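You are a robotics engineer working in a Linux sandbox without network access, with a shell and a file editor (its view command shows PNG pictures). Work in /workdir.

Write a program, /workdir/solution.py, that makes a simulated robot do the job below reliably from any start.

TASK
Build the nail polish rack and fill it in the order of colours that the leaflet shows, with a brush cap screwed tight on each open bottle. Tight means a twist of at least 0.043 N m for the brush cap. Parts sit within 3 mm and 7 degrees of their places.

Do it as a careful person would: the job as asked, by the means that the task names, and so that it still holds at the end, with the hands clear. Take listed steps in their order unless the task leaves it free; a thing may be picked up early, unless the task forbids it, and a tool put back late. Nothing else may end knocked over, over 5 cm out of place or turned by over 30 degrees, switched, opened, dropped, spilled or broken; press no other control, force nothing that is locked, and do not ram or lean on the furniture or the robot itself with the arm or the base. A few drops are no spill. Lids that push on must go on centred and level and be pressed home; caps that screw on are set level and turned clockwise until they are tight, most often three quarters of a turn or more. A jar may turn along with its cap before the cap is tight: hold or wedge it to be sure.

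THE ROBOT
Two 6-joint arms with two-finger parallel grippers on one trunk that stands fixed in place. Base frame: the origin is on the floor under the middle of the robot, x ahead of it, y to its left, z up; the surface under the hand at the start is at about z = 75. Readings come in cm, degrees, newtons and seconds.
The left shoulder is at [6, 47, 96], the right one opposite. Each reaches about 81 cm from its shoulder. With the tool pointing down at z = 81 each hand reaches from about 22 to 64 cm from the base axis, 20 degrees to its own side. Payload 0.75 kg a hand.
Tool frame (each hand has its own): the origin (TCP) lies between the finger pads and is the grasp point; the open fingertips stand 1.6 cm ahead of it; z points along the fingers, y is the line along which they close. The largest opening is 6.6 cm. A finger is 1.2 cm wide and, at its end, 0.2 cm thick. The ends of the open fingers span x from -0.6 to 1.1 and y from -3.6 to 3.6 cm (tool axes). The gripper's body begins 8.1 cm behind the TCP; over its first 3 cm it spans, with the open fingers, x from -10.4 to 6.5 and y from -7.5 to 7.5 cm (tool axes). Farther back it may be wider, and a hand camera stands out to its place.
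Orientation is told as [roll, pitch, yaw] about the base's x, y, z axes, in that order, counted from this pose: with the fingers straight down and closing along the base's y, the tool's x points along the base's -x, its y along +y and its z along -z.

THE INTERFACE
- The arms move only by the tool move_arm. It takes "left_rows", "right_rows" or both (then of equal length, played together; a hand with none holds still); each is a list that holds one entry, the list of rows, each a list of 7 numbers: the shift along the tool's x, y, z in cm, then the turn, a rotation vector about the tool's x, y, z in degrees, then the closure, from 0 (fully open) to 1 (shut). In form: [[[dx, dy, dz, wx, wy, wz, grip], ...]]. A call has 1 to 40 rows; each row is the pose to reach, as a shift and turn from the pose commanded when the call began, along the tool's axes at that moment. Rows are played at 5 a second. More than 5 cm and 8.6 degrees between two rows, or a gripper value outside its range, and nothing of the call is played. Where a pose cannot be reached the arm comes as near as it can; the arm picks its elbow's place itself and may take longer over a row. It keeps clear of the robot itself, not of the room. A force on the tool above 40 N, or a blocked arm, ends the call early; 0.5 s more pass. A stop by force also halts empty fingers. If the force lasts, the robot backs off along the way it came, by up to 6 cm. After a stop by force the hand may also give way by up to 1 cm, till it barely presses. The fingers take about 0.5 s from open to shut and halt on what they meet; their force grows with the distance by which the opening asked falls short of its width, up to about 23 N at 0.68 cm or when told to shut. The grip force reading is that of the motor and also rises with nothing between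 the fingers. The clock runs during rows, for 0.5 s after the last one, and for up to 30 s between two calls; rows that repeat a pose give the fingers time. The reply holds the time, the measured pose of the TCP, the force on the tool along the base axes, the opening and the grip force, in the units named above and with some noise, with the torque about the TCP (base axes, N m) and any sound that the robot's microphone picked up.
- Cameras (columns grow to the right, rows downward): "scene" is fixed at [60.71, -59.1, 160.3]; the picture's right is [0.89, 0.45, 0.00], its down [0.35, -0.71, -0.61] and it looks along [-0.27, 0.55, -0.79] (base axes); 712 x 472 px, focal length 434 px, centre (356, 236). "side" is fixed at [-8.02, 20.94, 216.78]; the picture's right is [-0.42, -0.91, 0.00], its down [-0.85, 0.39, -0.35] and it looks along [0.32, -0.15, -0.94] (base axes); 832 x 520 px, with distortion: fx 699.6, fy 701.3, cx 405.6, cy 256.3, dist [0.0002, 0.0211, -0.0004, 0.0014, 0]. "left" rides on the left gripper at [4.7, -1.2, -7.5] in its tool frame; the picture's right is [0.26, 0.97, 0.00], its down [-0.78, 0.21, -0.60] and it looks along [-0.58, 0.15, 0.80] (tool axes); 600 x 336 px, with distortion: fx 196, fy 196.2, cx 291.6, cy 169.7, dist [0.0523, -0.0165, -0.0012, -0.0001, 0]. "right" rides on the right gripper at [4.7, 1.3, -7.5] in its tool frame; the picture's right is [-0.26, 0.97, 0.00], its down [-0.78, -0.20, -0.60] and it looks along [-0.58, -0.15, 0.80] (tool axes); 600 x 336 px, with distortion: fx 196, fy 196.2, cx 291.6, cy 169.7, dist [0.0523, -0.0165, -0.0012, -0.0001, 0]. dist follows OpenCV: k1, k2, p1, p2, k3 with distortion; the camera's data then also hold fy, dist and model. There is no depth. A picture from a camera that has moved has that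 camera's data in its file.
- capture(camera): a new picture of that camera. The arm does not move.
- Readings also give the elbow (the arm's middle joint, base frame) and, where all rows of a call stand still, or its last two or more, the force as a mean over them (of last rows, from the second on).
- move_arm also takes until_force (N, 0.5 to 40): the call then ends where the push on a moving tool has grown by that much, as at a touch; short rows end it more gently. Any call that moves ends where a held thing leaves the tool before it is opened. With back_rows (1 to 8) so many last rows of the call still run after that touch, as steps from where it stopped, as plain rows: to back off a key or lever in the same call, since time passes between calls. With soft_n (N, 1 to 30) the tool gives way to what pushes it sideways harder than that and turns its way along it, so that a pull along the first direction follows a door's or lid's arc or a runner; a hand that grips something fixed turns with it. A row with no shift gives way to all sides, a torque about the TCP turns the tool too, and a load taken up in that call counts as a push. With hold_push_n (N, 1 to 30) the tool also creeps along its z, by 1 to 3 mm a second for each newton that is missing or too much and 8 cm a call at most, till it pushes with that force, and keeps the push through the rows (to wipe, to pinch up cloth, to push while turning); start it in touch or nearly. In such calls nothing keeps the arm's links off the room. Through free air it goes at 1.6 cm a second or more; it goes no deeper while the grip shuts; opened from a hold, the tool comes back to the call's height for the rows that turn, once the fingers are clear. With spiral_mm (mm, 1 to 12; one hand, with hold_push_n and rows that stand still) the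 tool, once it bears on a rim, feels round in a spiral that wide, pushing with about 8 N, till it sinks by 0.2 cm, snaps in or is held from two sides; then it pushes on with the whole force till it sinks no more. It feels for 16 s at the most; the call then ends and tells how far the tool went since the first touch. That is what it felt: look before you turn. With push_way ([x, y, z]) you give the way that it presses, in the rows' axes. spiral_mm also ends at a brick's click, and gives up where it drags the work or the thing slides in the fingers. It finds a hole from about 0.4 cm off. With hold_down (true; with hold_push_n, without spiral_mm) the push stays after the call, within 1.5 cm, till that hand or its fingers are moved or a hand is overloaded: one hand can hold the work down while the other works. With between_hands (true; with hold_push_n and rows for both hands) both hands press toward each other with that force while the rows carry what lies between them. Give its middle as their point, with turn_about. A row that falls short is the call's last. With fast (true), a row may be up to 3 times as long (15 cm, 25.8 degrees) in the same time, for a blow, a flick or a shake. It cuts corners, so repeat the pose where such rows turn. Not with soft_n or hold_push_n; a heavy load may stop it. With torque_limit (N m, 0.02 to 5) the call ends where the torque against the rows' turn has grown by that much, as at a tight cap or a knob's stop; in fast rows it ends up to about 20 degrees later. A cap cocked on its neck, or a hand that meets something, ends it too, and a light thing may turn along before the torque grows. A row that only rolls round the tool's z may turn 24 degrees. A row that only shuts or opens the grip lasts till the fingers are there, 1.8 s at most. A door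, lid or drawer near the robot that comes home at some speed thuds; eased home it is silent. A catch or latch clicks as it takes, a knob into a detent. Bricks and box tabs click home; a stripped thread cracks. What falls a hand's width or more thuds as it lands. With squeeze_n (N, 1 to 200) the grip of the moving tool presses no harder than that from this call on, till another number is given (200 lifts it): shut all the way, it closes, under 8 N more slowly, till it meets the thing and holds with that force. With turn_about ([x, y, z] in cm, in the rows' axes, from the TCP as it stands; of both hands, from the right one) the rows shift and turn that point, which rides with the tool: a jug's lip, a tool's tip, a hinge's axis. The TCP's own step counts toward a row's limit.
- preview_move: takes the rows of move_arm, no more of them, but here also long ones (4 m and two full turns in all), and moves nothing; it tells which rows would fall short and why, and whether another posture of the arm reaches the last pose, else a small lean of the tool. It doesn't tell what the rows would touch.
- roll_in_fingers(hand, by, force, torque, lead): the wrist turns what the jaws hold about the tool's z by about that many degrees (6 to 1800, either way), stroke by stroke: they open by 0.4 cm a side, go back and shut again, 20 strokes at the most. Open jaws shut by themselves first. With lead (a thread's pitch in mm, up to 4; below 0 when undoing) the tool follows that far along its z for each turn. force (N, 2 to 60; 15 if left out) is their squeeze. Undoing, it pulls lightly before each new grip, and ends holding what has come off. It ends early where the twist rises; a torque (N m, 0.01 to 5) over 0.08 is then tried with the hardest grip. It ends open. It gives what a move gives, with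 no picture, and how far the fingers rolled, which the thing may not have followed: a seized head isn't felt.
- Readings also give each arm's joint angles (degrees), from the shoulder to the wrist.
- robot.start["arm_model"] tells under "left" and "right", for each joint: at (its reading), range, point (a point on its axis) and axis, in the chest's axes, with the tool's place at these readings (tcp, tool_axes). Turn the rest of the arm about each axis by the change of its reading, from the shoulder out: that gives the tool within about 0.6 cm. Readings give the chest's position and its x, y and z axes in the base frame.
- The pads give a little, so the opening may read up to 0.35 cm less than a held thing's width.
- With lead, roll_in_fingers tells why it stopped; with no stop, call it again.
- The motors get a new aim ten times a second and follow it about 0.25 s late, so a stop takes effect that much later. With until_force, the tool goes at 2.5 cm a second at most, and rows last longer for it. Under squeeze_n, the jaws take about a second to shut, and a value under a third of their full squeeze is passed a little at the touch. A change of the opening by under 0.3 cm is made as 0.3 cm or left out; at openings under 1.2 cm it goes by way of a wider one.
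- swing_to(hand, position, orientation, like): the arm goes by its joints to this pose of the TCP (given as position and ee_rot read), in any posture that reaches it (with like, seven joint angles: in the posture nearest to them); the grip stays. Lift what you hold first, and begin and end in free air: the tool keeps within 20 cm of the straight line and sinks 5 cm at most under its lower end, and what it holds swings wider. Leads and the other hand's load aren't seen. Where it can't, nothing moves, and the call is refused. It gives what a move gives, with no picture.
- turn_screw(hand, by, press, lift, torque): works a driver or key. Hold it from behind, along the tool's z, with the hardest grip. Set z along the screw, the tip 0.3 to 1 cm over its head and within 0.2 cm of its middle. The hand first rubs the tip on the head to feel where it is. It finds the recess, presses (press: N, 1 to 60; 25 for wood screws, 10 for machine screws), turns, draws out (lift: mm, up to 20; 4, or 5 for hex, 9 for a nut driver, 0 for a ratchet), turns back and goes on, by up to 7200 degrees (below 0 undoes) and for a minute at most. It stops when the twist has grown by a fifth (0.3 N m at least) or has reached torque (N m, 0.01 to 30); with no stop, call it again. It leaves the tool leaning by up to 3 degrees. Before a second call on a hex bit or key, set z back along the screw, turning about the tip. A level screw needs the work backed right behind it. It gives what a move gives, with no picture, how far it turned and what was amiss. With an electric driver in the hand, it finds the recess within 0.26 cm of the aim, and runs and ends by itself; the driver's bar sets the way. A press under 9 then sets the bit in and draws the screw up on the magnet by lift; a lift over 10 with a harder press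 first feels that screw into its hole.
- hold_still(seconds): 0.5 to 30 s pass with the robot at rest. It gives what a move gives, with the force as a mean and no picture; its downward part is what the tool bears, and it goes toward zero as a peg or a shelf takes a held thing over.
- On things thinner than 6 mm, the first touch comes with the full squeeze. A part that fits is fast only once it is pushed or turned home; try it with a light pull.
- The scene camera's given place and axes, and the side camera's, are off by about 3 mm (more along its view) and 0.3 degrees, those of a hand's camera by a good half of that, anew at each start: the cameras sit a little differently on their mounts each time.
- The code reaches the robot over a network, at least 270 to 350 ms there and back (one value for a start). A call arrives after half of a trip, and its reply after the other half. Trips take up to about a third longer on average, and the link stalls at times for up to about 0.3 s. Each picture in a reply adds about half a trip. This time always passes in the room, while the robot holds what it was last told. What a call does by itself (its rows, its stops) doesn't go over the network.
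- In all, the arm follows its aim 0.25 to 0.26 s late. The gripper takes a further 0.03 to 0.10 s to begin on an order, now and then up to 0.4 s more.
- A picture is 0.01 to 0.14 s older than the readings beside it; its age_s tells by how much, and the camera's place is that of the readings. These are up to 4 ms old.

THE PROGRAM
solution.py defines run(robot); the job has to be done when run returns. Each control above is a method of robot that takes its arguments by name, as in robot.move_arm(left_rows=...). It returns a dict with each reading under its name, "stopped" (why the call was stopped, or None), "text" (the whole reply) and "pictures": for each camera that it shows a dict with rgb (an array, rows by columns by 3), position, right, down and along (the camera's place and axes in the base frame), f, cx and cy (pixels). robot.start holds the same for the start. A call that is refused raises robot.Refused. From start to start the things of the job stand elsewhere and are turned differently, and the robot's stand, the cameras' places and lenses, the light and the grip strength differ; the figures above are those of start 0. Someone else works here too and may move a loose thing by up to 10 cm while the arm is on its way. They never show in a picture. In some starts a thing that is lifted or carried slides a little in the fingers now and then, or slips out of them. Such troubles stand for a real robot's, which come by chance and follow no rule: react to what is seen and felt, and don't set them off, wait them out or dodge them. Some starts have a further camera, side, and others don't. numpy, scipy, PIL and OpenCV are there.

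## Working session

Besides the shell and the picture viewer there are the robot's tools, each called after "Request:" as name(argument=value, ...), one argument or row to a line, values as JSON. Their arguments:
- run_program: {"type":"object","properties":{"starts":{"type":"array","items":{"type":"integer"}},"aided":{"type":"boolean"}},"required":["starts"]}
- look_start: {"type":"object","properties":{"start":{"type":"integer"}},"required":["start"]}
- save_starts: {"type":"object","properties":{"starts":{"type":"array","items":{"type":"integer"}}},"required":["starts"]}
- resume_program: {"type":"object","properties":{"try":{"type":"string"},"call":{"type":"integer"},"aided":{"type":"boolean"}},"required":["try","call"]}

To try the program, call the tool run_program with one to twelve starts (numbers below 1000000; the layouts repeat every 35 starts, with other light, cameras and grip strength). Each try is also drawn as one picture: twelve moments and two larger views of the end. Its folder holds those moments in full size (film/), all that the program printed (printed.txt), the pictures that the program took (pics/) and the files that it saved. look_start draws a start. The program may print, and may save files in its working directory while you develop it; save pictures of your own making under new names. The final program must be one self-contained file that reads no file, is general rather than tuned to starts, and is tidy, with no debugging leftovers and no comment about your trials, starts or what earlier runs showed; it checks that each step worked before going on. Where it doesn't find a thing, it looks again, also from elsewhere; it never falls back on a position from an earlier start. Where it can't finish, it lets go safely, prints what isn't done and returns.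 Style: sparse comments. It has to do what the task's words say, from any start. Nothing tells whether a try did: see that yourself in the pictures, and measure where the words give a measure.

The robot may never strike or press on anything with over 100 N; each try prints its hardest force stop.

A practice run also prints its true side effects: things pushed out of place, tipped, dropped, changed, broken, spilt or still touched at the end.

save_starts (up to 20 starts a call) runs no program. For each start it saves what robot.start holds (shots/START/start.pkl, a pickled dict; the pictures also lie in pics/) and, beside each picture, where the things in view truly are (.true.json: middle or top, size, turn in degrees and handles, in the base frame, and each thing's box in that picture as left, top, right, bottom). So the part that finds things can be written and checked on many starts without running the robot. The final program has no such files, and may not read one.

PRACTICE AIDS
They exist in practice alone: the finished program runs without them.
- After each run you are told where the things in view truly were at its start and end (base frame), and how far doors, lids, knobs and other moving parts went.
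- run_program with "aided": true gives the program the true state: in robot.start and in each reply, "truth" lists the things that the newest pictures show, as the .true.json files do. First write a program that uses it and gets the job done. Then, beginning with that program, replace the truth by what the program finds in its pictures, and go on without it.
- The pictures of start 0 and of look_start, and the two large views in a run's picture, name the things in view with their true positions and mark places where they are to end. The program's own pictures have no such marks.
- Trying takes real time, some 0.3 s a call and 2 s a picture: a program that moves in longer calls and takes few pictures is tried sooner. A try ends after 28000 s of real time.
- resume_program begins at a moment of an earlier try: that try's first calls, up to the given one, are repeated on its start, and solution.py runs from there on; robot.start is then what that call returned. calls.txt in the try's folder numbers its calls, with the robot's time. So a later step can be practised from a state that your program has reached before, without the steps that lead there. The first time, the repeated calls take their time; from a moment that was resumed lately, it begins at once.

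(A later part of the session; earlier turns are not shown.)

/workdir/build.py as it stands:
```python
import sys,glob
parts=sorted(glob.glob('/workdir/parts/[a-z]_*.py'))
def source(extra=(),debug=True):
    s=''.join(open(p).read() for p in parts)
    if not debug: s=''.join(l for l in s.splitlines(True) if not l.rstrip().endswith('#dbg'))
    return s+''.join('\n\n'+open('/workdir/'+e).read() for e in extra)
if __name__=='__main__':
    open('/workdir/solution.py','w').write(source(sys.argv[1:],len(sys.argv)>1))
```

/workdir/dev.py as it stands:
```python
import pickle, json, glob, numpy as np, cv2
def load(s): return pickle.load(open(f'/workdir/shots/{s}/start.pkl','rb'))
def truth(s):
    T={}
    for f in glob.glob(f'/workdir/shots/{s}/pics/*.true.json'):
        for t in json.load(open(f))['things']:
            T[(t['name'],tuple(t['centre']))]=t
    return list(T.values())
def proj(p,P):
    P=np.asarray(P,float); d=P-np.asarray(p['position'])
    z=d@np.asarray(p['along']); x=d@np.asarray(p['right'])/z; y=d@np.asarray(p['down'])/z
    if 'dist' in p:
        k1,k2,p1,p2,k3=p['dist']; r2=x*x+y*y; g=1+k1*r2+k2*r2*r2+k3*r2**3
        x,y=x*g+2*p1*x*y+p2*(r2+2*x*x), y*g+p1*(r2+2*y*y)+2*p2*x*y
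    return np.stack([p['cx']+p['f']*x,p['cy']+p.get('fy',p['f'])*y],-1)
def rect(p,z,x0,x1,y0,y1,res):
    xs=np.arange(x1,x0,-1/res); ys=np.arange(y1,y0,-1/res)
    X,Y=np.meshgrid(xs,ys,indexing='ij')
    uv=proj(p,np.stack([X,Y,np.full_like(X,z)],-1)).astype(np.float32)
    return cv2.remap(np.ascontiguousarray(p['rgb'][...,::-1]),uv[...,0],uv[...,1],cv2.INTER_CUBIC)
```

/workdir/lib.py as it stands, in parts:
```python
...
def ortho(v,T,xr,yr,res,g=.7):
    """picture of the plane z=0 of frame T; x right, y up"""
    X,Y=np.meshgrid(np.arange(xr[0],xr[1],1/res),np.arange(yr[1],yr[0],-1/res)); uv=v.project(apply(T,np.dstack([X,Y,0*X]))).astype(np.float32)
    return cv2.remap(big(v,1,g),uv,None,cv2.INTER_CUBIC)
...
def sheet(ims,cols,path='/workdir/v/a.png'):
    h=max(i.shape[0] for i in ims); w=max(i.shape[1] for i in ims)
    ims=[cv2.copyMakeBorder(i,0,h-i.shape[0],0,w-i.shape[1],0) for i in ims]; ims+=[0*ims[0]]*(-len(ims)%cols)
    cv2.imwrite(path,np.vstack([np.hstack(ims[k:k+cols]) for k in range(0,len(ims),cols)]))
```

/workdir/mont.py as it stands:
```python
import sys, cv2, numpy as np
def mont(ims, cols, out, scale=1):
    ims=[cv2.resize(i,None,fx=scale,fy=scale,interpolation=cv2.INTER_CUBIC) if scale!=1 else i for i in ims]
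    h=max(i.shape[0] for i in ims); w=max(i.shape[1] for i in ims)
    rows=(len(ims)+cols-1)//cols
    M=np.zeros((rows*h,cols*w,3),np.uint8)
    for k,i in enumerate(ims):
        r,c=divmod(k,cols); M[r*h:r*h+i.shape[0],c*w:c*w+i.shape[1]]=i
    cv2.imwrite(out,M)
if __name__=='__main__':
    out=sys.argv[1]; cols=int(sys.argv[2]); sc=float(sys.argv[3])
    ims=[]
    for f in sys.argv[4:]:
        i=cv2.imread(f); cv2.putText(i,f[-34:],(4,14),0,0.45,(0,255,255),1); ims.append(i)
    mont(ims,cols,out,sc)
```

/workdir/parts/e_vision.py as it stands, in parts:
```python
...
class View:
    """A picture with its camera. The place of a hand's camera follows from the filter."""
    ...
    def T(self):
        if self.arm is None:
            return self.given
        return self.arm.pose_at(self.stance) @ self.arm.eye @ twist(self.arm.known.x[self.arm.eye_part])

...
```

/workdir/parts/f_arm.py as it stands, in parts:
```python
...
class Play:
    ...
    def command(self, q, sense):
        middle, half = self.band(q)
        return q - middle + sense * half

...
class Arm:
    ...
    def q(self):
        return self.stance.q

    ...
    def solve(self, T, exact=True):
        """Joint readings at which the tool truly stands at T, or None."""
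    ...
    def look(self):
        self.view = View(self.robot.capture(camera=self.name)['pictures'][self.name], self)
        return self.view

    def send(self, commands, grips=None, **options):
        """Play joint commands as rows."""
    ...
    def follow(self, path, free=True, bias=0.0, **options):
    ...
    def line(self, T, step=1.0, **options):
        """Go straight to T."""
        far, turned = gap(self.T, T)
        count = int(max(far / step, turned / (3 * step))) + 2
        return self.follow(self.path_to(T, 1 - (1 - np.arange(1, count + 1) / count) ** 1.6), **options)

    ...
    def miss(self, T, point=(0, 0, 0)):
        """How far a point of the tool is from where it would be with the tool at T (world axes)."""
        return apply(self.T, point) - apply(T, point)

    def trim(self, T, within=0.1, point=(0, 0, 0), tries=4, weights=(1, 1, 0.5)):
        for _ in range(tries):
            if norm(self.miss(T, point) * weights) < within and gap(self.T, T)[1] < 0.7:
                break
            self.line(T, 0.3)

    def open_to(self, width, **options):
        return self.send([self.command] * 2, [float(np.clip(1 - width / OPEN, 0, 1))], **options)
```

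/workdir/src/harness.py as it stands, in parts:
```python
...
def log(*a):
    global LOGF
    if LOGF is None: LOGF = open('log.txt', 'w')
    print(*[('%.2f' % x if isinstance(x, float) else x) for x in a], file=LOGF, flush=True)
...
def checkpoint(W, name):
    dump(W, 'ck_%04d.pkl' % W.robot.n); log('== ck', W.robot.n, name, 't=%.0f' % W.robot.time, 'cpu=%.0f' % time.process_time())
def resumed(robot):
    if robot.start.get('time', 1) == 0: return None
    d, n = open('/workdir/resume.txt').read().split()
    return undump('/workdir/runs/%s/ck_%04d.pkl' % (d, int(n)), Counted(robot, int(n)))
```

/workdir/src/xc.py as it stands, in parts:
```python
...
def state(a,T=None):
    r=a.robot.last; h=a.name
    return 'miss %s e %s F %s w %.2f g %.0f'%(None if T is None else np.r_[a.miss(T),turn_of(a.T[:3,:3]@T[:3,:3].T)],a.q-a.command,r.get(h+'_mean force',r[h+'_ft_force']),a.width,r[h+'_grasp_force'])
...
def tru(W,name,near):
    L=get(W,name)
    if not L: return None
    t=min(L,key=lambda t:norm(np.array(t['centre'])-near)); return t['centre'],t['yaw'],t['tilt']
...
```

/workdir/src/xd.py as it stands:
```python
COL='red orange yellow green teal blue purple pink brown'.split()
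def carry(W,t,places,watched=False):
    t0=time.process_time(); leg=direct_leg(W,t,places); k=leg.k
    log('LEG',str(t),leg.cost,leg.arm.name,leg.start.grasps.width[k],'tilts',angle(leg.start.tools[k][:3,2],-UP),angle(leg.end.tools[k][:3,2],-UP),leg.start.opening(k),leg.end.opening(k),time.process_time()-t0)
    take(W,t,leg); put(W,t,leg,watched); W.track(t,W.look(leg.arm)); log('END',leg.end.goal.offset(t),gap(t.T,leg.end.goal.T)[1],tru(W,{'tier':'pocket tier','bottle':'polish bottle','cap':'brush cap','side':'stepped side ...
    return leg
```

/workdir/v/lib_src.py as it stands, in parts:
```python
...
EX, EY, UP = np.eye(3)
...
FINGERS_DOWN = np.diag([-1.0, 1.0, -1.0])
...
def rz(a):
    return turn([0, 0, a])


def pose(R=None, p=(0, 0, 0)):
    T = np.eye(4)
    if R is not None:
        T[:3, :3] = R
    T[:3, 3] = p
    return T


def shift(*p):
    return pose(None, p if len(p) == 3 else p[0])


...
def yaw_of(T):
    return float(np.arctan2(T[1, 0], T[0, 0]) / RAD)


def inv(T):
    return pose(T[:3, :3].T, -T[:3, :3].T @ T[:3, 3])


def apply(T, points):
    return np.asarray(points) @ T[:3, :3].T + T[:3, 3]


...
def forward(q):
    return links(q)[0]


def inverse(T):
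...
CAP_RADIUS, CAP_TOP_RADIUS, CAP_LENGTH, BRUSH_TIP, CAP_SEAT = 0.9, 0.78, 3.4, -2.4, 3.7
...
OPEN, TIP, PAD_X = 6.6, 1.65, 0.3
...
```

```bash
cd /workdir && ./lg 031 . 520 | grep -v -E "tray|base b" | tail -n +3
```

```text
 pink bottle b0.6 n19 s0.82 x3 
 cap b0.7 n37 s0.69 x3 
 pink bottle b0.5 n21 s0.77 x3 
 cap b0.6 n45 s0.74 x4 
at [.07 -.02 .05] [-52.01 42.28 54.45 -.15 80.17 4.61] [40.38 4.08 90.59] F [-.1, -1.7, -2.5] w 3.20 g 0
== ck 491 at cap t=961 cpu=1
 #492 stopped: the arm has no room for the strokes
 #492 fingers rolled: 152.0
 #492 strokes: 5
rolled [40.47 4.11 91.02] [-52.21 42.29 53.59 .41 81.1 144.97] F [3.1, -3.8, 1.5] w 1.60 g 13 {'stopped': 'the arm has no room for the strokes', 'time': 1000.5, 'stops so far': '1, the hardest at 40 N', 'fingers rolled': 152.0, 'strokes': 5}
([40.4, 4.0, 88.0], 151.0, 1) ([40.4, 4.0, 85.7], 90.0, 1)
 #494 stopped: the arm has no room for the strokes
 #494 fingers rolled: 129.0
 #494 strokes: 4
rolled [40.32 4.1 91.05] [-52.47 42.26 53.6 .8 81.41 173.81] F [-.07, .61, .58] w 1.56 g 14 {'stopped': 'the arm has no room for the strokes', 'time': 1043.6, 'stops so far': '1, the hardest at 40 N', 'fingers rolled': 129.0, 'strokes': 4}
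([40.4, 4.0, 87.8], 25.0, 0) ([40.4, 4.0, 85.7], 89.0, 0)
 #496 stopped: the twist at the wrist rose to the torque asked for
 #496 fingers rolled: .0
 #496 strokes: 2
rolled [40.15 4.08 90.98] [-53.07 42.15 53.95 2. 81.29 173.83] F [7.75, -10.26, 3.29] w 4.59 g 0 {'stopped': 'the twist at the wrist rose to the torque asked for', 'time': 1071.6, 'stops so far': '1, the hardest at 40 N', 'fingers rolled': .0, 'strokes': 2}
([40.4, 4.0, 87.8], 24.0, 0) ([40.4, 4.0, 85.7], 89.0, 0)
 #498 stopped: the arm has no room for the strokes
 #498 fingers rolled: 1.0
 #498 strokes: 3
rolled [39.87 4.08 91.02] [-53.91 42.2 53.85 3.66 81.92 173.77] F [-.16, .92, .1] w 1.60 g 13 {'stopped': 'the arm has no room for the strokes', 'time': 1118.3, 'stops so far': '1, the hardest at 40 N', 'fingers rolled': 1.0, 'strokes': 3}
([40.2, 3.8, 87.9], 27.0, 2) ([40.3, 3.9, 85.7], 91.0, 2)
 #500 stopped: the arm has no room for the strokes
 #500 fingers rolled: 14.0
 #500 strokes: 3
rolled [39.85 4.14 90.47] [-54.19 42.15 55.04 4.48 80.76 173.78] F [-2.62, 4.45, .05] w 1.67 g 13 {'stopped': 'the arm has no room for the strokes', 'time': 1156.7, 'stops so far': '1, the hardest at 40 N', 'fingers rolled': 14.0, 'strokes': 3}
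([40.2, 3.9, 87.9], 15.0, 2) ([40.3, 3.9, 85.8], 90.0, 2)
```

```bash
cd /workdir && cat > src/x5.py <<'E'
def run(robot):
    W=resumed(robot); base=W.base; by=lambda c:[t for t in W.things if t.colour==c][0]; cap=W.cap; bot=by('pink')
    a=W.arms['left']; C=cap.T; y0=yaw_of(a.T@inv(pose(FINGERS_DOWN))); log('tool errs',W.known.x[a.part][18:])
    tool=lambda turned,h:pose(rz(y0+165-turned)@FINGERS_DOWN,apply(C,(0,0,2.1)))@shift(0,0,.8-TIP-h)
    a.follow([a.solve(tool(t,0)) for t in np.linspace(165,0,24)]); a.trim(tool(0,0),.07); log('at',a.miss(tool(0,0)),a.q); checkpoint(W,'wound')
    a.send([a.command]*6,[1-2.2/OPEN,1],squeeze_n=8); done=0
    def rep(tag):
        r=W.robot.last; tq=r['left_wrist_torque']; e=(a.q-a.command)[5]; h=W.robot.hold_still(seconds=.5); a.look(); log(tag,'miss',a.miss(tool(done,-done/1000)),'tq',tq,h['left_wrist_torque'][2],'e6 %.2f'%e,state(a),tru(W,'brush cap',cap.at),tru(W,'polish bottle',bot.at+2*UP))
    rep('shut')
    for step in(60,60,60,40,20,10,10,10,10,10,10,10,10,10):
        a.follow([a.solve(tool(t,-t/1000)) for t in np.linspace(done,done+step,int(step/7)+2)[1:]],free=False); done+=step; rep(done)
    checkpoint(W,'turned')
    a.open_to(3); rep('open')
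E
echo "031_start0 491" > resume.txt; python3 build.py src/harness.py src/xc.py src/xd.py src/x5.py
```

```text
(no output)
```

Request:
resume_program(
  try="031_start0",
  call=491,
  aided=true,
)

```text
start 0: the program ran to its end; ended at 1033 s after 53 calls; force stops 0; side effects: none; picture: runs/032_start0/film.png
truly, at the start (base frame, cm): polish rack base middle [45.8, 4.4, 75.7], turned -94.0 degrees; stepped side middle [36.7, 26.3, 80.1], turned -89.0 degrees; stepped side middle [51.9, 26.5, 80.1], turned -89.0 degrees; pocket tier middle [32.2, 46.2, 76.4], turned -100.0 degrees; pocket tier middle [43.6, 41.4, 76.4], turned -89.0 degrees; pocket tier middle [61.9, 42.1, 76.3], turned 9.0 degrees; polish bottle middle [64.7, -28.7, 76.3], turned -128.0 degrees; polish bottle middle [32.4, -16.6, 79.1], turned -138.0 degrees; polish bottle middle [29.7, -27.0, 79.1], turned -17.0 degrees; polish bottle middle [48.7, -10.7, 79.1], turned 122.0 degrees; polish bottle middle [39.3, -14.2, 78.0], turned 162.0 degrees; polish bottle middle [34.9, -34.3, 79.1], turned 93.0 degrees; polish bottle middle [42.3, -38.0, 78.0], turned 32.0 degrees; polish bottle middle [51.6, -26.6, 78.0], turned -70.0 degrees; polish bottle middle [44.8, -23.2, 78.0], turned -4.0 degrees; brush cap middle [57.3, -4.9, 75.9], turned 126.0 degrees
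truly, at the end (base frame, cm): polish rack base middle [34.4, 3.7, 75.7], turned -89.0 degrees; stepped side middle [35.4, 12.0, 79.9], turned -89.0 degrees; stepped side middle [35.9, -4.4, 79.9], turned -89.0 degrees; pocket tier middle [31.0, 3.7, 78.5], turned -88.0 degrees; pocket tier middle [35.7, 3.7, 81.1], turned -88.0 degrees; pocket tier middle [40.3, 4.0, 83.7], turned -89.0 degrees; polish bottle middle [64.7, -28.7, 76.3], turned -128.0 degrees; polish bottle middle [32.4, -16.6, 79.1], turned -138.0 degrees; polish bottle middle [29.7, -27.0, 79.1], turned -17.0 degrees; polish bottle middle [35.6, 8.5, 84.2], turned 92.0 degrees; polish bottle middle [35.6, 3.8, 83.1], turned 1.0 degrees; polish bottle middle [35.8, -1.1, 84.2], turned -89.0 degrees; polish bottle middle [40.2, 8.7, 85.7], turned 1.0 degrees; polish bottle middle [40.3, 4.0, 85.7], turned 88.0 degrees; polish bottle middle [40.4, -0.9, 85.7], turned 2.0 degrees; brush cap middle [40.3, 4.0, 87.8], turned -29.0 degrees
```

```bash
cd /workdir && ./lg 032 . 520 | grep -v -E "tray|base b"
```

```text
tool errs [.03 -.03 -.09 -.11 .06 1.7 ]
at [-.02 -.02 .15] [-52.21 42.3 54.2 -.01 80.75 -160.73]
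== ck 496 wound t=972 cpu=1
shut miss [.12 -.01 .16] tq [.29, .06, .02] .03 e6 -.12 F [-1.35, .51, 4.22] w 1.67 g 7 ([40.4, 4.0, 88.1], -57.0, 1) ([40.4, 4.0, 85.7], 92.0, 0)
60 miss [-.04 . .23] tq [.08, -.05, .0] .03 e6 -.11 F [9.19, -13.35, -1.93] w 1.67 g 7 ([40.3, 4.1, 88.1], -118.0, 0) ([40.3, 4.1, 85.8], 89.0, 0)
120 miss [-.07 -.02 .17] tq [-.27, -.24, .04] .01 e6 -.13 F [-12.71, 14.09, .16] w 1.67 g 6 ([40.3, 4.0, 88.0], -178.0, 0) ([40.3, 4.0, 85.7], 89.0, 0)
180 miss [-. -.08 .18] tq [-.26, -.25, .05] .03 e6 -.34 F [-6.9, 7.64, .57] w 1.67 g 7 ([40.4, 4.0, 87.9], 122.0, 0) ([40.4, 4.0, 85.7], 89.0, 0)
220 miss [-.03 -.03 .19] tq [-.25, -.15, .05] .03 e6 -.16 F [-8.95, 11.59, -.19] w 1.67 g 7 ([40.3, 4.0, 87.9], 82.0, 0) ([40.3, 4.0, 85.7], 89.0, 0)
240 miss [. -.11 .16] tq [.28, .24, .05] -.01 e6 -.19 F [6.74, -8.17, 10.52] w 1.67 g 7 ([40.3, 4.0, 87.9], 62.0, 0) ([40.3, 4.0, 85.7], 88.0, 0)
250 miss [-. -.08 .16] tq [-.09, -.18, .03] .04 e6 -.19 F [1.38, -2.43, 7.86] w 1.67 g 7 ([40.3, 4.0, 87.8], 52.0, 0) ([40.3, 4.0, 85.7], 88.0, 0)
260 miss [-.03 -.01 .16] tq [.07, .22, .06] .03 e6 -.15 F [7.08, -9.09, 10.11] w 1.67 g 7 ([40.3, 4.1, 87.8], 42.0, 0) ([40.3, 4.0, 85.7], 88.0, 0)
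270 miss [-.06 -.05 .17] tq [-.31, -.14, .02] .07 e6 -.54 F [-11.72, 15.98, .03] w 1.67 g 6 ([40.3, 4.0, 87.9], 33.0, 0) ([40.3, 4.0, 85.7], 88.0, 0)
280 miss [.01 -.03 -.09] tq [.29, .3, .06] .03 e6 -.20 F [10.8, -14.38, 11.25] w 1.67 g 8 ([40.3, 4.0, 87.8], 21.0, 0) ([40.3, 4.0, 85.7], 88.0, 0)
290 miss [-.08 .06 .07] tq [-.12, -.07, .02] .06 e6 -.59 F [8.72, -10.65, .44] w 1.67 g 7 ([40.3, 4.1, 88.0], 11.0, 0) ([40.3, 4.1, 85.8], 88.0, 1)
300 miss [-.04 .06 -.04] tq [-.27, -.12, .04] .04 e6 -.29 F [-10.61, 13.19, .09] w 1.67 g 7 ([40.3, 4.1, 87.8], 1.0, 0) ([40.3, 4.1, 85.7], 88.0, 0)
310 miss [-.04 .02 .09] tq [-.04, -.17, .04] .01 e6 -.48 F [5.86, -7.58, -3.99] w 1.67 g 8 ([40.3, 4.0, 88.0], -9.0, 0) ([40.3, 4.0, 85.9], 88.0, 0)
320 miss [-.05 -.01 .06] tq [-.05, .06, .05] .06 e6 -.48 F [-5.35, 6.84, 1.05] w 1.67 g 7 ([40.3, 4.0, 87.9], -19.0, 0) ([40.3, 4.0, 85.8], 88.0, 0)
330 miss [-.01 -.09 -.04] tq [.29, .27, .03] .06 e6 -.43 F [12.24, -15.23, 3.04] w 1.67 g 7 ([40.3, 3.9, 87.8], -29.0, 0) ([40.3, 3.9, 85.7], 88.0, 0)
== ck 541 turned t=1030 cpu=1
open miss [-.03 -.05 .08] tq [-.24, -.06, .03] .00 e6 -.11 F [-1.89, 2.69, -2.68] w 2.96 g 0 ([40.3, 4.0, 87.8], -29.0, 0) ([40.3, 4.0, 85.7], 88.0, 0)
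```

```bash
cd /workdir && cat > src/x5.py <<'E'
def run(robot):
    W=resumed(robot); base=W.base; by=lambda c:[t for t in W.things if t.colour==c][0]; cap=W.cap; bot=by('pink')
    a=W.arms['left']; C=cap.T; y0=yaw_of(a.T@inv(pose(FINGERS_DOWN)))
    tool=lambda turned,h:pose(rz(y0+330-turned)@FINGERS_DOWN,apply(C,(0,0,2.1)))@shift(0,0,.8-TIP-h)
    a.open_to(3); a.follow([a.solve(tool(t,-.33)) for t in np.linspace(330,0,46)]); a.trim(tool(0,-.33),.07); q0=a.q[5]
    a.send([a.command]*6,[1-2.2/OPEN,1],squeeze_n=15); done=0
    def rep(tag):
        r=W.robot.last; tq=r['left_wrist_torque']; e=(a.q-a.command)[5]; a.look(); log(tag,'turned %.1f'%done,'miss',a.miss(tool(done,-.33)),'tq',tq,'e6 %.2f'%e,state(a),tru(W,'brush cap',cap.at),tru(W,'polish bottle',bot.at+2*UP))
    rep('shut')
    for lim in(.03,.045,.06,.08,.1,.13,.16,.2,.25,.3,.4):
        if done>300: break
        a.follow([a.solve(tool(t,-.4)) for t in np.arange(done,min(done+75,330),2.)[1:]],free=False,torque_limit=lim); done=a.q[5]-q0; rep('%.3f'%lim)
    a.open_to(3); rep('open')
E
echo "032_start0 541" > resume.txt; python3 build.py src/harness.py src/xc.py src/xd.py src/x5.py
```

```text
(no output)
```

Request:
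resume_program(
  try="032_start0",
  call=541,
  aided=true,
)

```text
start 0: the program ran to its end; ended at 1103 s after 19 calls; force stops 0; side effects: none; picture: runs/033_start0/film.png
truly, at the start (base frame, cm): polish rack base middle [45.8, 4.4, 75.7], turned -94.0 degrees; stepped side middle [36.7, 26.3, 80.1], turned -89.0 degrees; stepped side middle [51.9, 26.5, 80.1], turned -89.0 degrees; pocket tier middle [32.2, 46.2, 76.4], turned -100.0 degrees; pocket tier middle [43.6, 41.4, 76.4], turned -89.0 degrees; pocket tier middle [61.9, 42.1, 76.3], turned 9.0 degrees; polish bottle middle [64.7, -28.7, 76.3], turned -128.0 degrees; polish bottle middle [32.4, -16.6, 79.1], turned -138.0 degrees; polish bottle middle [29.7, -27.0, 79.1], turned -17.0 degrees; polish bottle middle [48.7, -10.7, 79.1], turned 122.0 degrees; polish bottle middle [39.3, -14.2, 78.0], turned 162.0 degrees; polish bottle middle [34.9, -34.3, 79.1], turned 93.0 degrees; polish bottle middle [42.3, -38.0, 78.0], turned 32.0 degrees; polish bottle middle [51.6, -26.6, 78.0], turned -70.0 degrees; polish bottle middle [44.8, -23.2, 78.0], turned -4.0 degrees; brush cap middle [57.3, -4.9, 75.9], turned 126.0 degrees
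truly, at the end (base frame, cm): polish rack base middle [34.4, 3.7, 75.7], turned -89.0 degrees; stepped side middle [35.4, 12.0, 79.9], turned -89.0 degrees; stepped side middle [35.8, -4.4, 79.9], turned -89.0 degrees; pocket tier middle [31.0, 3.7, 78.5], turned -89.0 degrees; pocket tier middle [35.7, 3.8, 81.1], turned -89.0 degrees; pocket tier middle [40.4, 4.0, 83.7], turned -89.0 degrees; polish bottle middle [64.7, -28.7, 76.3], turned -128.0 degrees; polish bottle middle [32.4, -16.6, 79.1], turned -138.0 degrees; polish bottle middle [29.7, -27.0, 79.1], turned -17.0 degrees; polish bottle middle [35.6, 8.6, 84.2], turned 92.0 degrees; polish bottle middle [35.6, 3.8, 83.1], turned 1.0 degrees; polish bottle middle [35.8, -1.1, 84.2], turned -89.0 degrees; polish bottle middle [40.2, 8.7, 85.7], turned 1.0 degrees; polish bottle middle [40.3, 4.0, 85.7], turned 90.0 degrees; polish bottle middle [40.4, -0.9, 85.7], turned 2.0 degrees; brush cap middle [40.3, 4.0, 87.5], turned 5.0 degrees
```

```bash
cd /workdir && ./lg 033 . 520 | grep -v -E "tray|base b"
```

```text
shut turned .0 miss [.05 -.03 .06] tq [-.15, -.07, -.01] e6 .00 F [-1.1, 1.71, -.23] w 1.63 g 13 ([40.4, 4.0, 87.9], -29.0, 1) ([40.3, 4.0, 85.8], 88.0, 1)
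0.030 turned 74.0 miss [.01 .04 .23] tq [-.12, .0, .04] e6 -.53 F [3.0, -4.6, -4.6] w 1.63 g 13 ([40.3, 4.1, 88.1], -103.0, 0) ([40.3, 4.1, 86.0], 88.0, 0)
0.045 turned 148.0 miss [.02 -.05 -.17] tq [.27, .27, .06] e6 -.52 F [6.6, -11.5, 8.4] w 1.63 g 13 ([40.3, 4.1, 87.7], -177.0, 0) ([40.3, 4.1, 85.7], 89.0, 0)
0.060 turned 222.1 miss [-.07 -.05 -.21] tq [-.18, -.32, .07] e6 -.41 F [-10.0, 12.2, -3.2] w 1.63 g 13 ([40.3, 4.0, 87.6], 109.0, 0) ([40.3, 4.0, 85.7], 88.0, 0)
0.080 turned 296.4 miss [-.11 .03 .32] tq [.09, -.03, .03] e6 -.19 F [7.6, -10.9, -2.9] w 1.63 g 14 ([40.2, 4.0, 88.1], 35.0, 0) ([40.2, 4.0, 86.3], 89.0, 0)
0.100 turned 328.2 miss [.03 .11 .15] tq [-.11, -.08, -.01] e6 -.60 F [5.5, -7.1, -3.1] w 1.63 g 13 ([40.4, 4.1, 88.0], 3.0, 0) ([40.4, 4.1, 86.1], 88.0, 0)
open turned 328.2 miss [.01 .1 .26] tq [-.18, -.18, .05] e6 -.02 F [3.24, -4.91, -4.28] w 3.03 g 0 ([40.3, 4.0, 87.5], 5.0, 0) ([40.3, 4.0, 85.7], 90.0, 0)
```

```bash
cd /workdir && cat > src/x5.py <<'E'
def run(robot):
    W=resumed(robot); base=W.base; by=lambda c:[t for t in W.things if t.colour==c][0]; cap=W.cap; bot=by('pink')
    a=W.arms['left']; C=cap.T
    def roll(to,step,down=0,**o):
        n=int(abs(to-a.command[5])/step)+1; c0=a.command.copy(); c1=inverse(shift(0,0,-down)@forward(c0)); c1[5]=to
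        r=a.send([c0+(c1-c0)*(k+1)/n for k in range(n)][:40],**o)
        if r['stopped']: a.command=a.q.copy()
        return r
    def centre(h):
        T=a.T; T=pose(rz(yaw_of(T@inv(pose(FINGERS_DOWN))))@FINGERS_DOWN,apply(C,(0,0,2.1)))@shift(0,0,.8-TIP-h); a.line(shift(0,0,.5)@T,.4); a.line(T,.2); log('centred',a.miss(T),a.sense)
    def rep(tag):
        r=W.robot.last; tq=r['left_wrist_torque']; e=(a.q-a.command)[5]; a.look(); log(tag,'q6 %.1f'%a.q[5],a.T[:3,3],'tq',tq,'e6 %.2f'%e,state(a),tru(W,'brush cap',cap.at),tru(W,'polish bottle',bot.at+2*UP))
    for st in range(2):
        a.open_to(3); roll(-160,22); centre(-.33-.3*st); a.send([a.command]*6,[1-2.2/OPEN,1],squeeze_n=15); rep('shut')
        if st==0: roll(165,22,.3,torque_limit=.08); rep('stroke')
    checkpoint(W,'stroke 3')
    for lim in(.04,.05,.06,.08,.1,.13,.16,.2,.25,.3,.4):
        if a.q[5]>130: break
        roll(min(a.command[5]+75,165),2,.05,torque_limit=lim); rep('%.3f'%lim)
    a.open_to(3); rep('open')
E
python3 build.py src/harness.py src/xc.py src/xd.py src/x5.py
```

```text
(no output)
```

Request:
resume_program(
  try="032_start0",
  call=541,
  aided=true,
)

```text
start 0: the program ran to its end; ended at 1122 s after 34 calls; force stops 0; side effects: none; picture: runs/034_start0/film.png
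truly, at the start (base frame, cm): polish rack base middle [45.8, 4.4, 75.7], turned -94.0 degrees; stepped side middle [36.7, 26.3, 80.1], turned -89.0 degrees; stepped side middle [51.9, 26.5, 80.1], turned -89.0 degrees; pocket tier middle [32.2, 46.2, 76.4], turned -100.0 degrees; pocket tier middle [43.6, 41.4, 76.4], turned -89.0 degrees; pocket tier middle [61.9, 42.1, 76.3], turned 9.0 degrees; polish bottle middle [64.7, -28.7, 76.3], turned -128.0 degrees; polish bottle middle [32.4, -16.6, 79.1], turned -138.0 degrees; polish bottle middle [29.7, -27.0, 79.1], turned -17.0 degrees; polish bottle middle [48.7, -10.7, 79.1], turned 122.0 degrees; polish bottle middle [39.3, -14.2, 78.0], turned 162.0 degrees; polish bottle middle [34.9, -34.3, 79.1], turned 93.0 degrees; polish bottle middle [42.3, -38.0, 78.0], turned 32.0 degrees; polish bottle middle [51.6, -26.6, 78.0], turned -70.0 degrees; polish bottle middle [44.8, -23.2, 78.0], turned -4.0 degrees; brush cap middle [57.3, -4.9, 75.9], turned 126.0 degrees
truly, at the end (base frame, cm): polish rack base middle [34.4, 3.7, 75.7], turned -89.0 degrees; stepped side middle [35.5, 12.0, 79.9], turned -89.0 degrees; stepped side middle [35.8, -4.4, 79.9], turned -89.0 degrees; pocket tier middle [31.0, 3.7, 78.5], turned -89.0 degrees; pocket tier middle [35.7, 3.8, 81.1], turned -89.0 degrees; pocket tier middle [40.3, 4.0, 83.7], turned -89.0 degrees; polish bottle middle [64.7, -28.7, 76.3], turned -128.0 degrees; polish bottle middle [32.4, -16.6, 79.1], turned -138.0 degrees; polish bottle middle [29.7, -27.0, 79.1], turned -17.0 degrees; polish bottle middle [35.6, 8.6, 84.2], turned 92.0 degrees; polish bottle middle [35.6, 3.8, 83.1], turned 1.0 degrees; polish bottle middle [35.8, -1.1, 84.2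], turned -89.0 degrees; polish bottle middle [40.3, 8.7, 85.7], turned 1.0 degrees; polish bottle middle [40.4, 4.0, 85.7], turned 89.0 degrees; polish bottle middle [40.4, -0.9, 85.7], turned 1.0 degrees; brush cap middle [40.4, 4.0, 87.5], turned -59.0 degrees
```

```bash
cd /workdir && ./lg 034 . 520 | grep -v -E "tray|base b"
```

```text
centred [-.08 .11 -.4 ] [1. 1. 1. . -1. .]
shut q6 -159.1 [40.25 4.26 89.69] tq [.01, -.11, .01] e6 .26 F [-9.79, 11.89, -.45] w 1.70 g 14 ([40.3, 4.0, 87.8], -29.0, 0) ([40.3, 4.0, 85.7], 88.0, 0)
stroke q6 164.4 [40.22 4.15 89.42] tq [-.16, -.04, .04] e6 -.56 F [-3.4, 3.7, 2.3] w 1.70 g 13 ([40.4, 3.9, 87.6], 6.0, 2) ([40.4, 4.0, 85.7], 88.0, 2)
centred [.04 -.06 .37] [. -1. 1. . -1. .]
shut q6 -159.6 [40.35 4.01 90.18] tq [-.03, -.12, .0] e6 -.06 F [9.0, -11.89, .0] w 1.63 g 14 ([40.4, 4.0, 87.6], 7.0, 0) ([40.4, 4.0, 85.7], 88.0, 0)
== ck 555 stroke 3 t=1059 cpu=1
 #556 stopped: stopped in row 29 (left hand): the torque grew by the amount asked; the commanded pose is now the measured one
0.040 q6 -104.1 [40.27 4.03 90.59] tq [-.06, .1, -.04] e6 .00 F [-1.8, 3.1, -.7] w 1.63 g 13 ([40.3, 4.0, 88.0], -49.0, 1) ([40.3, 4.0, 86.2], 88.0, 1)
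 #558 stopped: stopped in row 4 (left hand): the torque grew by the amount asked; the commanded pose is now the measured one
0.050 q6 -99.5 [40.25 4.03 90.59] tq [-.2, -.02, .0] e6 .00 F [-4.4, 6.2, -2.3] w 1.63 g 14 ([40.3, 4.0, 88.0], -54.0, 1) ([40.3, 4.0, 86.2], 87.0, 1)
 #560 stopped: stopped in row 4 (left hand): the torque grew by the amount asked; the commanded pose is now the measured one
0.060 q6 -95.0 [40.26 4.03 90.57] tq [-.21, -.01, .01] e6 .00 F [-4.9, 5.7, -1.9] w 1.63 g 14 ([40.3, 4.0, 88.0], -58.0, 1) ([40.3, 4.0, 86.2], 88.0, 1)
 #562 stopped: stopped in row 3 (left hand): the torque grew by the amount asked; the commanded pose is now the measured one
0.080 q6 -91.4 [40.26 4.02 90.59] tq [-.19, -.03, .01] e6 .00 F [-5.5, 6.1, -2.5] w 1.63 g 13 ([40.3, 4.0, 88.0], -61.0, 1) ([40.3, 4.0, 86.2], 87.0, 1)
 #564 stopped: stopped in row 14 (left hand): the torque grew by the amount asked; the commanded pose is now the measured one
0.100 q6 -66.6 [40.27 4.01 90.59] tq [-.21, -.03, .02] e6 .00 F [-4.1, 5.9, -1.1] w 1.63 g 13 ([40.3, 4.0, 88.0], -61.0, 1) ([40.3, 3.9, 86.2], 87.0, 1)
 #566 stopped: stopped in row 18 (left hand): the torque grew by the amount asked; the commanded pose is now the measured one
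0.130 q6 -34.5 [40.29 4.02 90.6 ] tq [-.18, -.01, .01] e6 .00 F [-3.9, 5.5, -2.3] w 1.63 g 14 ([40.3, 4.0, 88.0], -60.0, 1) ([40.3, 4.0, 86.2], 87.0, 1)
0.160 q6 39.8 [40.27 4.01 90.55] tq [.1, .12, .14] e6 -.69 F [5.2, -5.7, 3.2] w 1.67 g 14 ([40.3, 4.0, 87.9], -61.0, 0) ([40.3, 4.0, 86.1], 87.0, 0)
0.200 q6 114.7 [40.32 4.04 90.53] tq [-.04, -.11, .19] e6 -.79 F [-5.0, 6.1, -3.1] w 1.63 g 13 ([40.3, 3.9, 87.9], -61.0, 0) ([40.3, 3.9, 86.1], 87.0, 0)
0.250 q6 164.6 [40.36 4.03 90.51] tq [.13, .07, .09] e6 -.43 F [-.5, -1.8, 1.3] w 1.63 g 13 ([40.3, 4.0, 87.9], -61.0, 1) ([40.3, 4.0, 86.1], 87.0, 1)
open q6 165.0 [40.38 4.04 90.51] tq [.05, .17, .02] e6 .01 F [-1.48, 1.98, -.01] w 3.03 g 0 ([40.4, 4.0, 87.5], -59.0, 0) ([40.4, 4.0, 85.7], 89.0, 0)
```

```bash
cd /workdir
cat > v/e1.py <<'E'
from lib import *
for s in range(35):
    T=truth(s); B=[t for t in T if t['name']=='polish rack base']; S=[t for t in T if t['name']=='stepped side']
    st=load(s); vs=[View(st['pictures'][c]) for c in('scene','side') if c in st['pictures']]
    sc=np.mean([t['centre'] for t in S],0) if S else None
    print(s,B and B[0]['centre'][:2],B and B[0]['yaw'],'sides',sc,[t['yaw'] for t in S],'tiers',[(t['centre'][:2],t['tilt']) for t in T if t['name']=='pocket tier'],len(vs))
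E
python3 v/e1.py | sed 's/, /,/g'
```

```text
0 [45.8,4.4] -94.0 sides [44.3 26.4 80.1] [-89.0,-89.0] tiers [([32.2,46.2],0),([43.6,41.4],0),([61.9,42.1],3)] 2
1 [36.6,0.1] 94.0 sides [38.85 20.4  80.1 ] [-94.0,-94.0] tiers [([30.6,36.1],0),([39.5,35.4],0),([53.6,29.7],0)] 2
2 [45.3,-2.7] -91.0 sides [40.65 16.45 80.1 ] [-89.0,-89.0] tiers [([30.9,31.3],0),([39.9,31.4],0),([48.9,31.6],0)] 2
3 [45.5,-0.8] -98.0 sides [43.9 21.4 80.1] [-91.0,-91.0] tiers [([36.6,37.0],0),([43.6,36.4],0),([58.4,36.9],0)] 2
4 [38.7,-10.8] 96.0 sides [40.5   9.45 80.1 ] [-87.0,-87.0] tiers [([26.4,27.0],0),([39.3,24.4],0),([53.4,25.0],0)] 2
5 [35.8,-3.4] -90.0 sides [35.4  15.35 80.1 ] [-90.0,-90.0] tiers [([26.0,30.4],0),([35.0,30.4],0),([47.2,34.0],0)] 2
6 [47.0,-2.4] -97.0 sides [50.25 14.55 80.1 ] [-88.0,-88.0] tiers [([38.1,26.0],0),([49.1,32.9],0),([67.6,27.7],3)] 2
7 [40.2,-1.7] -87.0 sides [39.2  20.15 80.1 ] [-93.0,-93.0] tiers [([28.7,37.2],0),([39.5,31.6],0),([53.8,36.3],0)] 2
8 [34.4,-6.1] -97.0 sides [34.6   9.85 80.1 ] [-91.0,-91.0] tiers [([27.5,33.9],0),([34.5,24.9],0),([46.8,25.3],0)] 2
9 [46.3,0.5] -74.0 sides [49.   21.05 80.1 ] [-90.0,-90.0] tiers [([37.7,33.6],0),([50.2,40.7],0),([68.5,32.3],3)] 2
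10 [40.1,-8.3] -91.0 sides [41.2 15.3 80.1] [-88.0,-88.0] tiers [([31.3,30.1],0),([40.3,30.3],0),([54.3,33.7],0)] 2
11 [48.7,9.6] 179.0 sides [49.  30.2 80.1] [-92.0,-92.0] tiers [([41.1,52.7],0),([52.0,45.2],0),([57.9,45.0],0)] 2
12 [36.5,1.1] 119.0 sides [41.5  20.85 80.1 ] [-89.0,-89.0] tiers [([33.8,41.8],0),([40.7,35.8],0),([54.5,36.2],0)] 2
13 [53.2,6.1] -109.0 sides [49.5 24.5 80.1] [-90.0,-90.0] tiers [([40.0,39.5],0),([49.0,39.5],0),([63.1,40.9],0)] 2
14 [49.8,2.8] -102.0 sides [45.3 20.2 80.1] [-92.0,-92.0] tiers [([36.2,35.5],0),([45.2,35.2],0),([54.2,35.0],0)] 2
15 [44.2,8.2] -83.0 sides [44.5 24.5 80.1] [-90.0,-90.0] tiers [([35.0,39.5],0),([43.6,35.7],0),([59.8,39.6],4)] 2
16 [50.0,2.4] -88.0 sides [49.55 19.45 80.1 ] [-86.0,-86.0] tiers [([38.1,39.9],0),([48.9,36.3],0),([64.4,34.7],3)] 2
17 [46.1,4.2] -95.0 sides [43.6  24.65 80.1 ] [-90.0,-90.0] tiers [([30.6,47.4],0),([43.2,46.8],0),([58.8,38.2],9)] 2
18 [42.6,13.4] 94.0 sides [45.  29.5 80.1] [-88.0,-88.0] tiers [([36.3,51.2],0),([44.0,44.5],0),([64.9,36.8],2)] 2
19 [42.7,6.5] -87.0 sides [44.5 24.5 80.1] [-90.0,-90.0] tiers [([35.0,47.2],0),([44.0,39.5],0),([58.8,36.1],0)] 2
20 [43.7,-6.2] -91.0 sides [45.3  16.15 80.1 ] [-92.0,-92.0] tiers [([37.7,35.4],0),([45.3,31.2],0),([56.4,31.9],0)] 2
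21 [37.5,4.9] -74.0 sides [39.9 24.5 80.1] [-88.0,-88.0] tiers [([29.2,43.7],0),([38.8,39.5],0),([49.1,36.6],0)] 2
22 [44.6,-1.2] -4.0 sides [39.5 19.5 80.1] [-90.0,-90.0] tiers [([28.7,41.7],0),([39.0,34.5],0),([58.9,30.4],3)] 2
23 [42.1,7.0] -3.0 sides [44.5 24.5 80.1] [-90.0,-90.0] tiers [([35.0,39.5],0),([41.5,45.8],0),([54.7,43.0],0)] 2
24 [48.5,8.7] -102.0 sides [43.7 25.9 80.1] [-90.0,-90.0] tiers [([32.7,47.9],0),([43.3,40.9],0),([56.3,39.1],0)] 2
25 [44.5,-3.7] -98.0 sides [44.6  15.95 80.1 ] [-90.0,-90.0] tiers [([36.9,35.1],0),([44.0,31.0],0),([60.7,27.5],3)] 2
26 [47.9,-9.2] -101.0 sides [49.   9.9 80.1] [-89.0,-89.0] tiers [([39.1,24.6],0),([50.3,25.0],0),([65.6,26.5],4)] 2
27 [47.3,12.2] -75.0 sides [45.85 30.55 80.1 ] [-86.0,-86.0] tiers [([35.3,44.9],0),([44.3,45.5],0),([55.9,43.1],0)] 2
28 [43.8,-5.3] -92.0 sides [38.8  11.85 80.1 ] [-90.0,-90.0] tiers [([29.8,31.8],0),([38.2,26.8],0),([56.4,28.5],3)] 2
29 [44.0,4.4] -88.0 sides [39.95 20.2  80.1 ] [-87.0,-87.0] tiers [([31.2,37.1],0),([38.7,35.2],0),([52.7,39.0],0)] 2
30 [43.1,-2.8] 2.0 sides [46.4  15.85 80.1 ] [-91.0,-91.0] tiers [([36.5,28.6],0),([46.0,30.8],0),([57.9,29.4],0)] 2
31 [45.1,-2.4] -84.0 sides [40.9  14.65 80.1 ] [-90.0,-90.0] tiers [([31.3,29.6],0),([40.3,29.6],0),([57.4,32.7],3)] 2
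32 [39.4,1.1] -117.0 sides [38.3 20.9 80.1] [-89.0,-89.0] tiers [([30.1,31.9],0),([41.2,45.4],0),([49.6,34.9],0)] 2
33 [38.2,11.6] -93.0 sides [39.5 29.5 80.1] [-90.0,-90.0] tiers [([30.0,44.5],0),([39.0,44.5],0),([57.4,38.0],3)] 2
34 [42.7,4.7] 177.0 sides [44.5 24.5 80.1] [-90.0,-90.0] tiers [([35.0,39.5],0),([45.8,37.4],0),([60.8,43.9],3)] 2
```

```bash
cd /workdir && cat > v/e2.py <<'E'
from lib import *
ims=[]
for s in map(int,sys.argv[1:]):
    st=load(s); c='side' if 'side' in st['pictures'] else 'scene'; v=View(st['pictures'][c])
    T=pose(rz(-90),(0,0,75.5)); im=ortho(v,T,(-65,85),(5,95),3.3,.8); cv2.putText(im,'%d %s'%(s,c),(3,14),0,.5,(0,0,255),1); ims.append(im)
sheet(ims,3)
E
python3 v/e2.py 1 2 3 4 5 6 7 8 9 10 11 12
```

```text
(no output)
```

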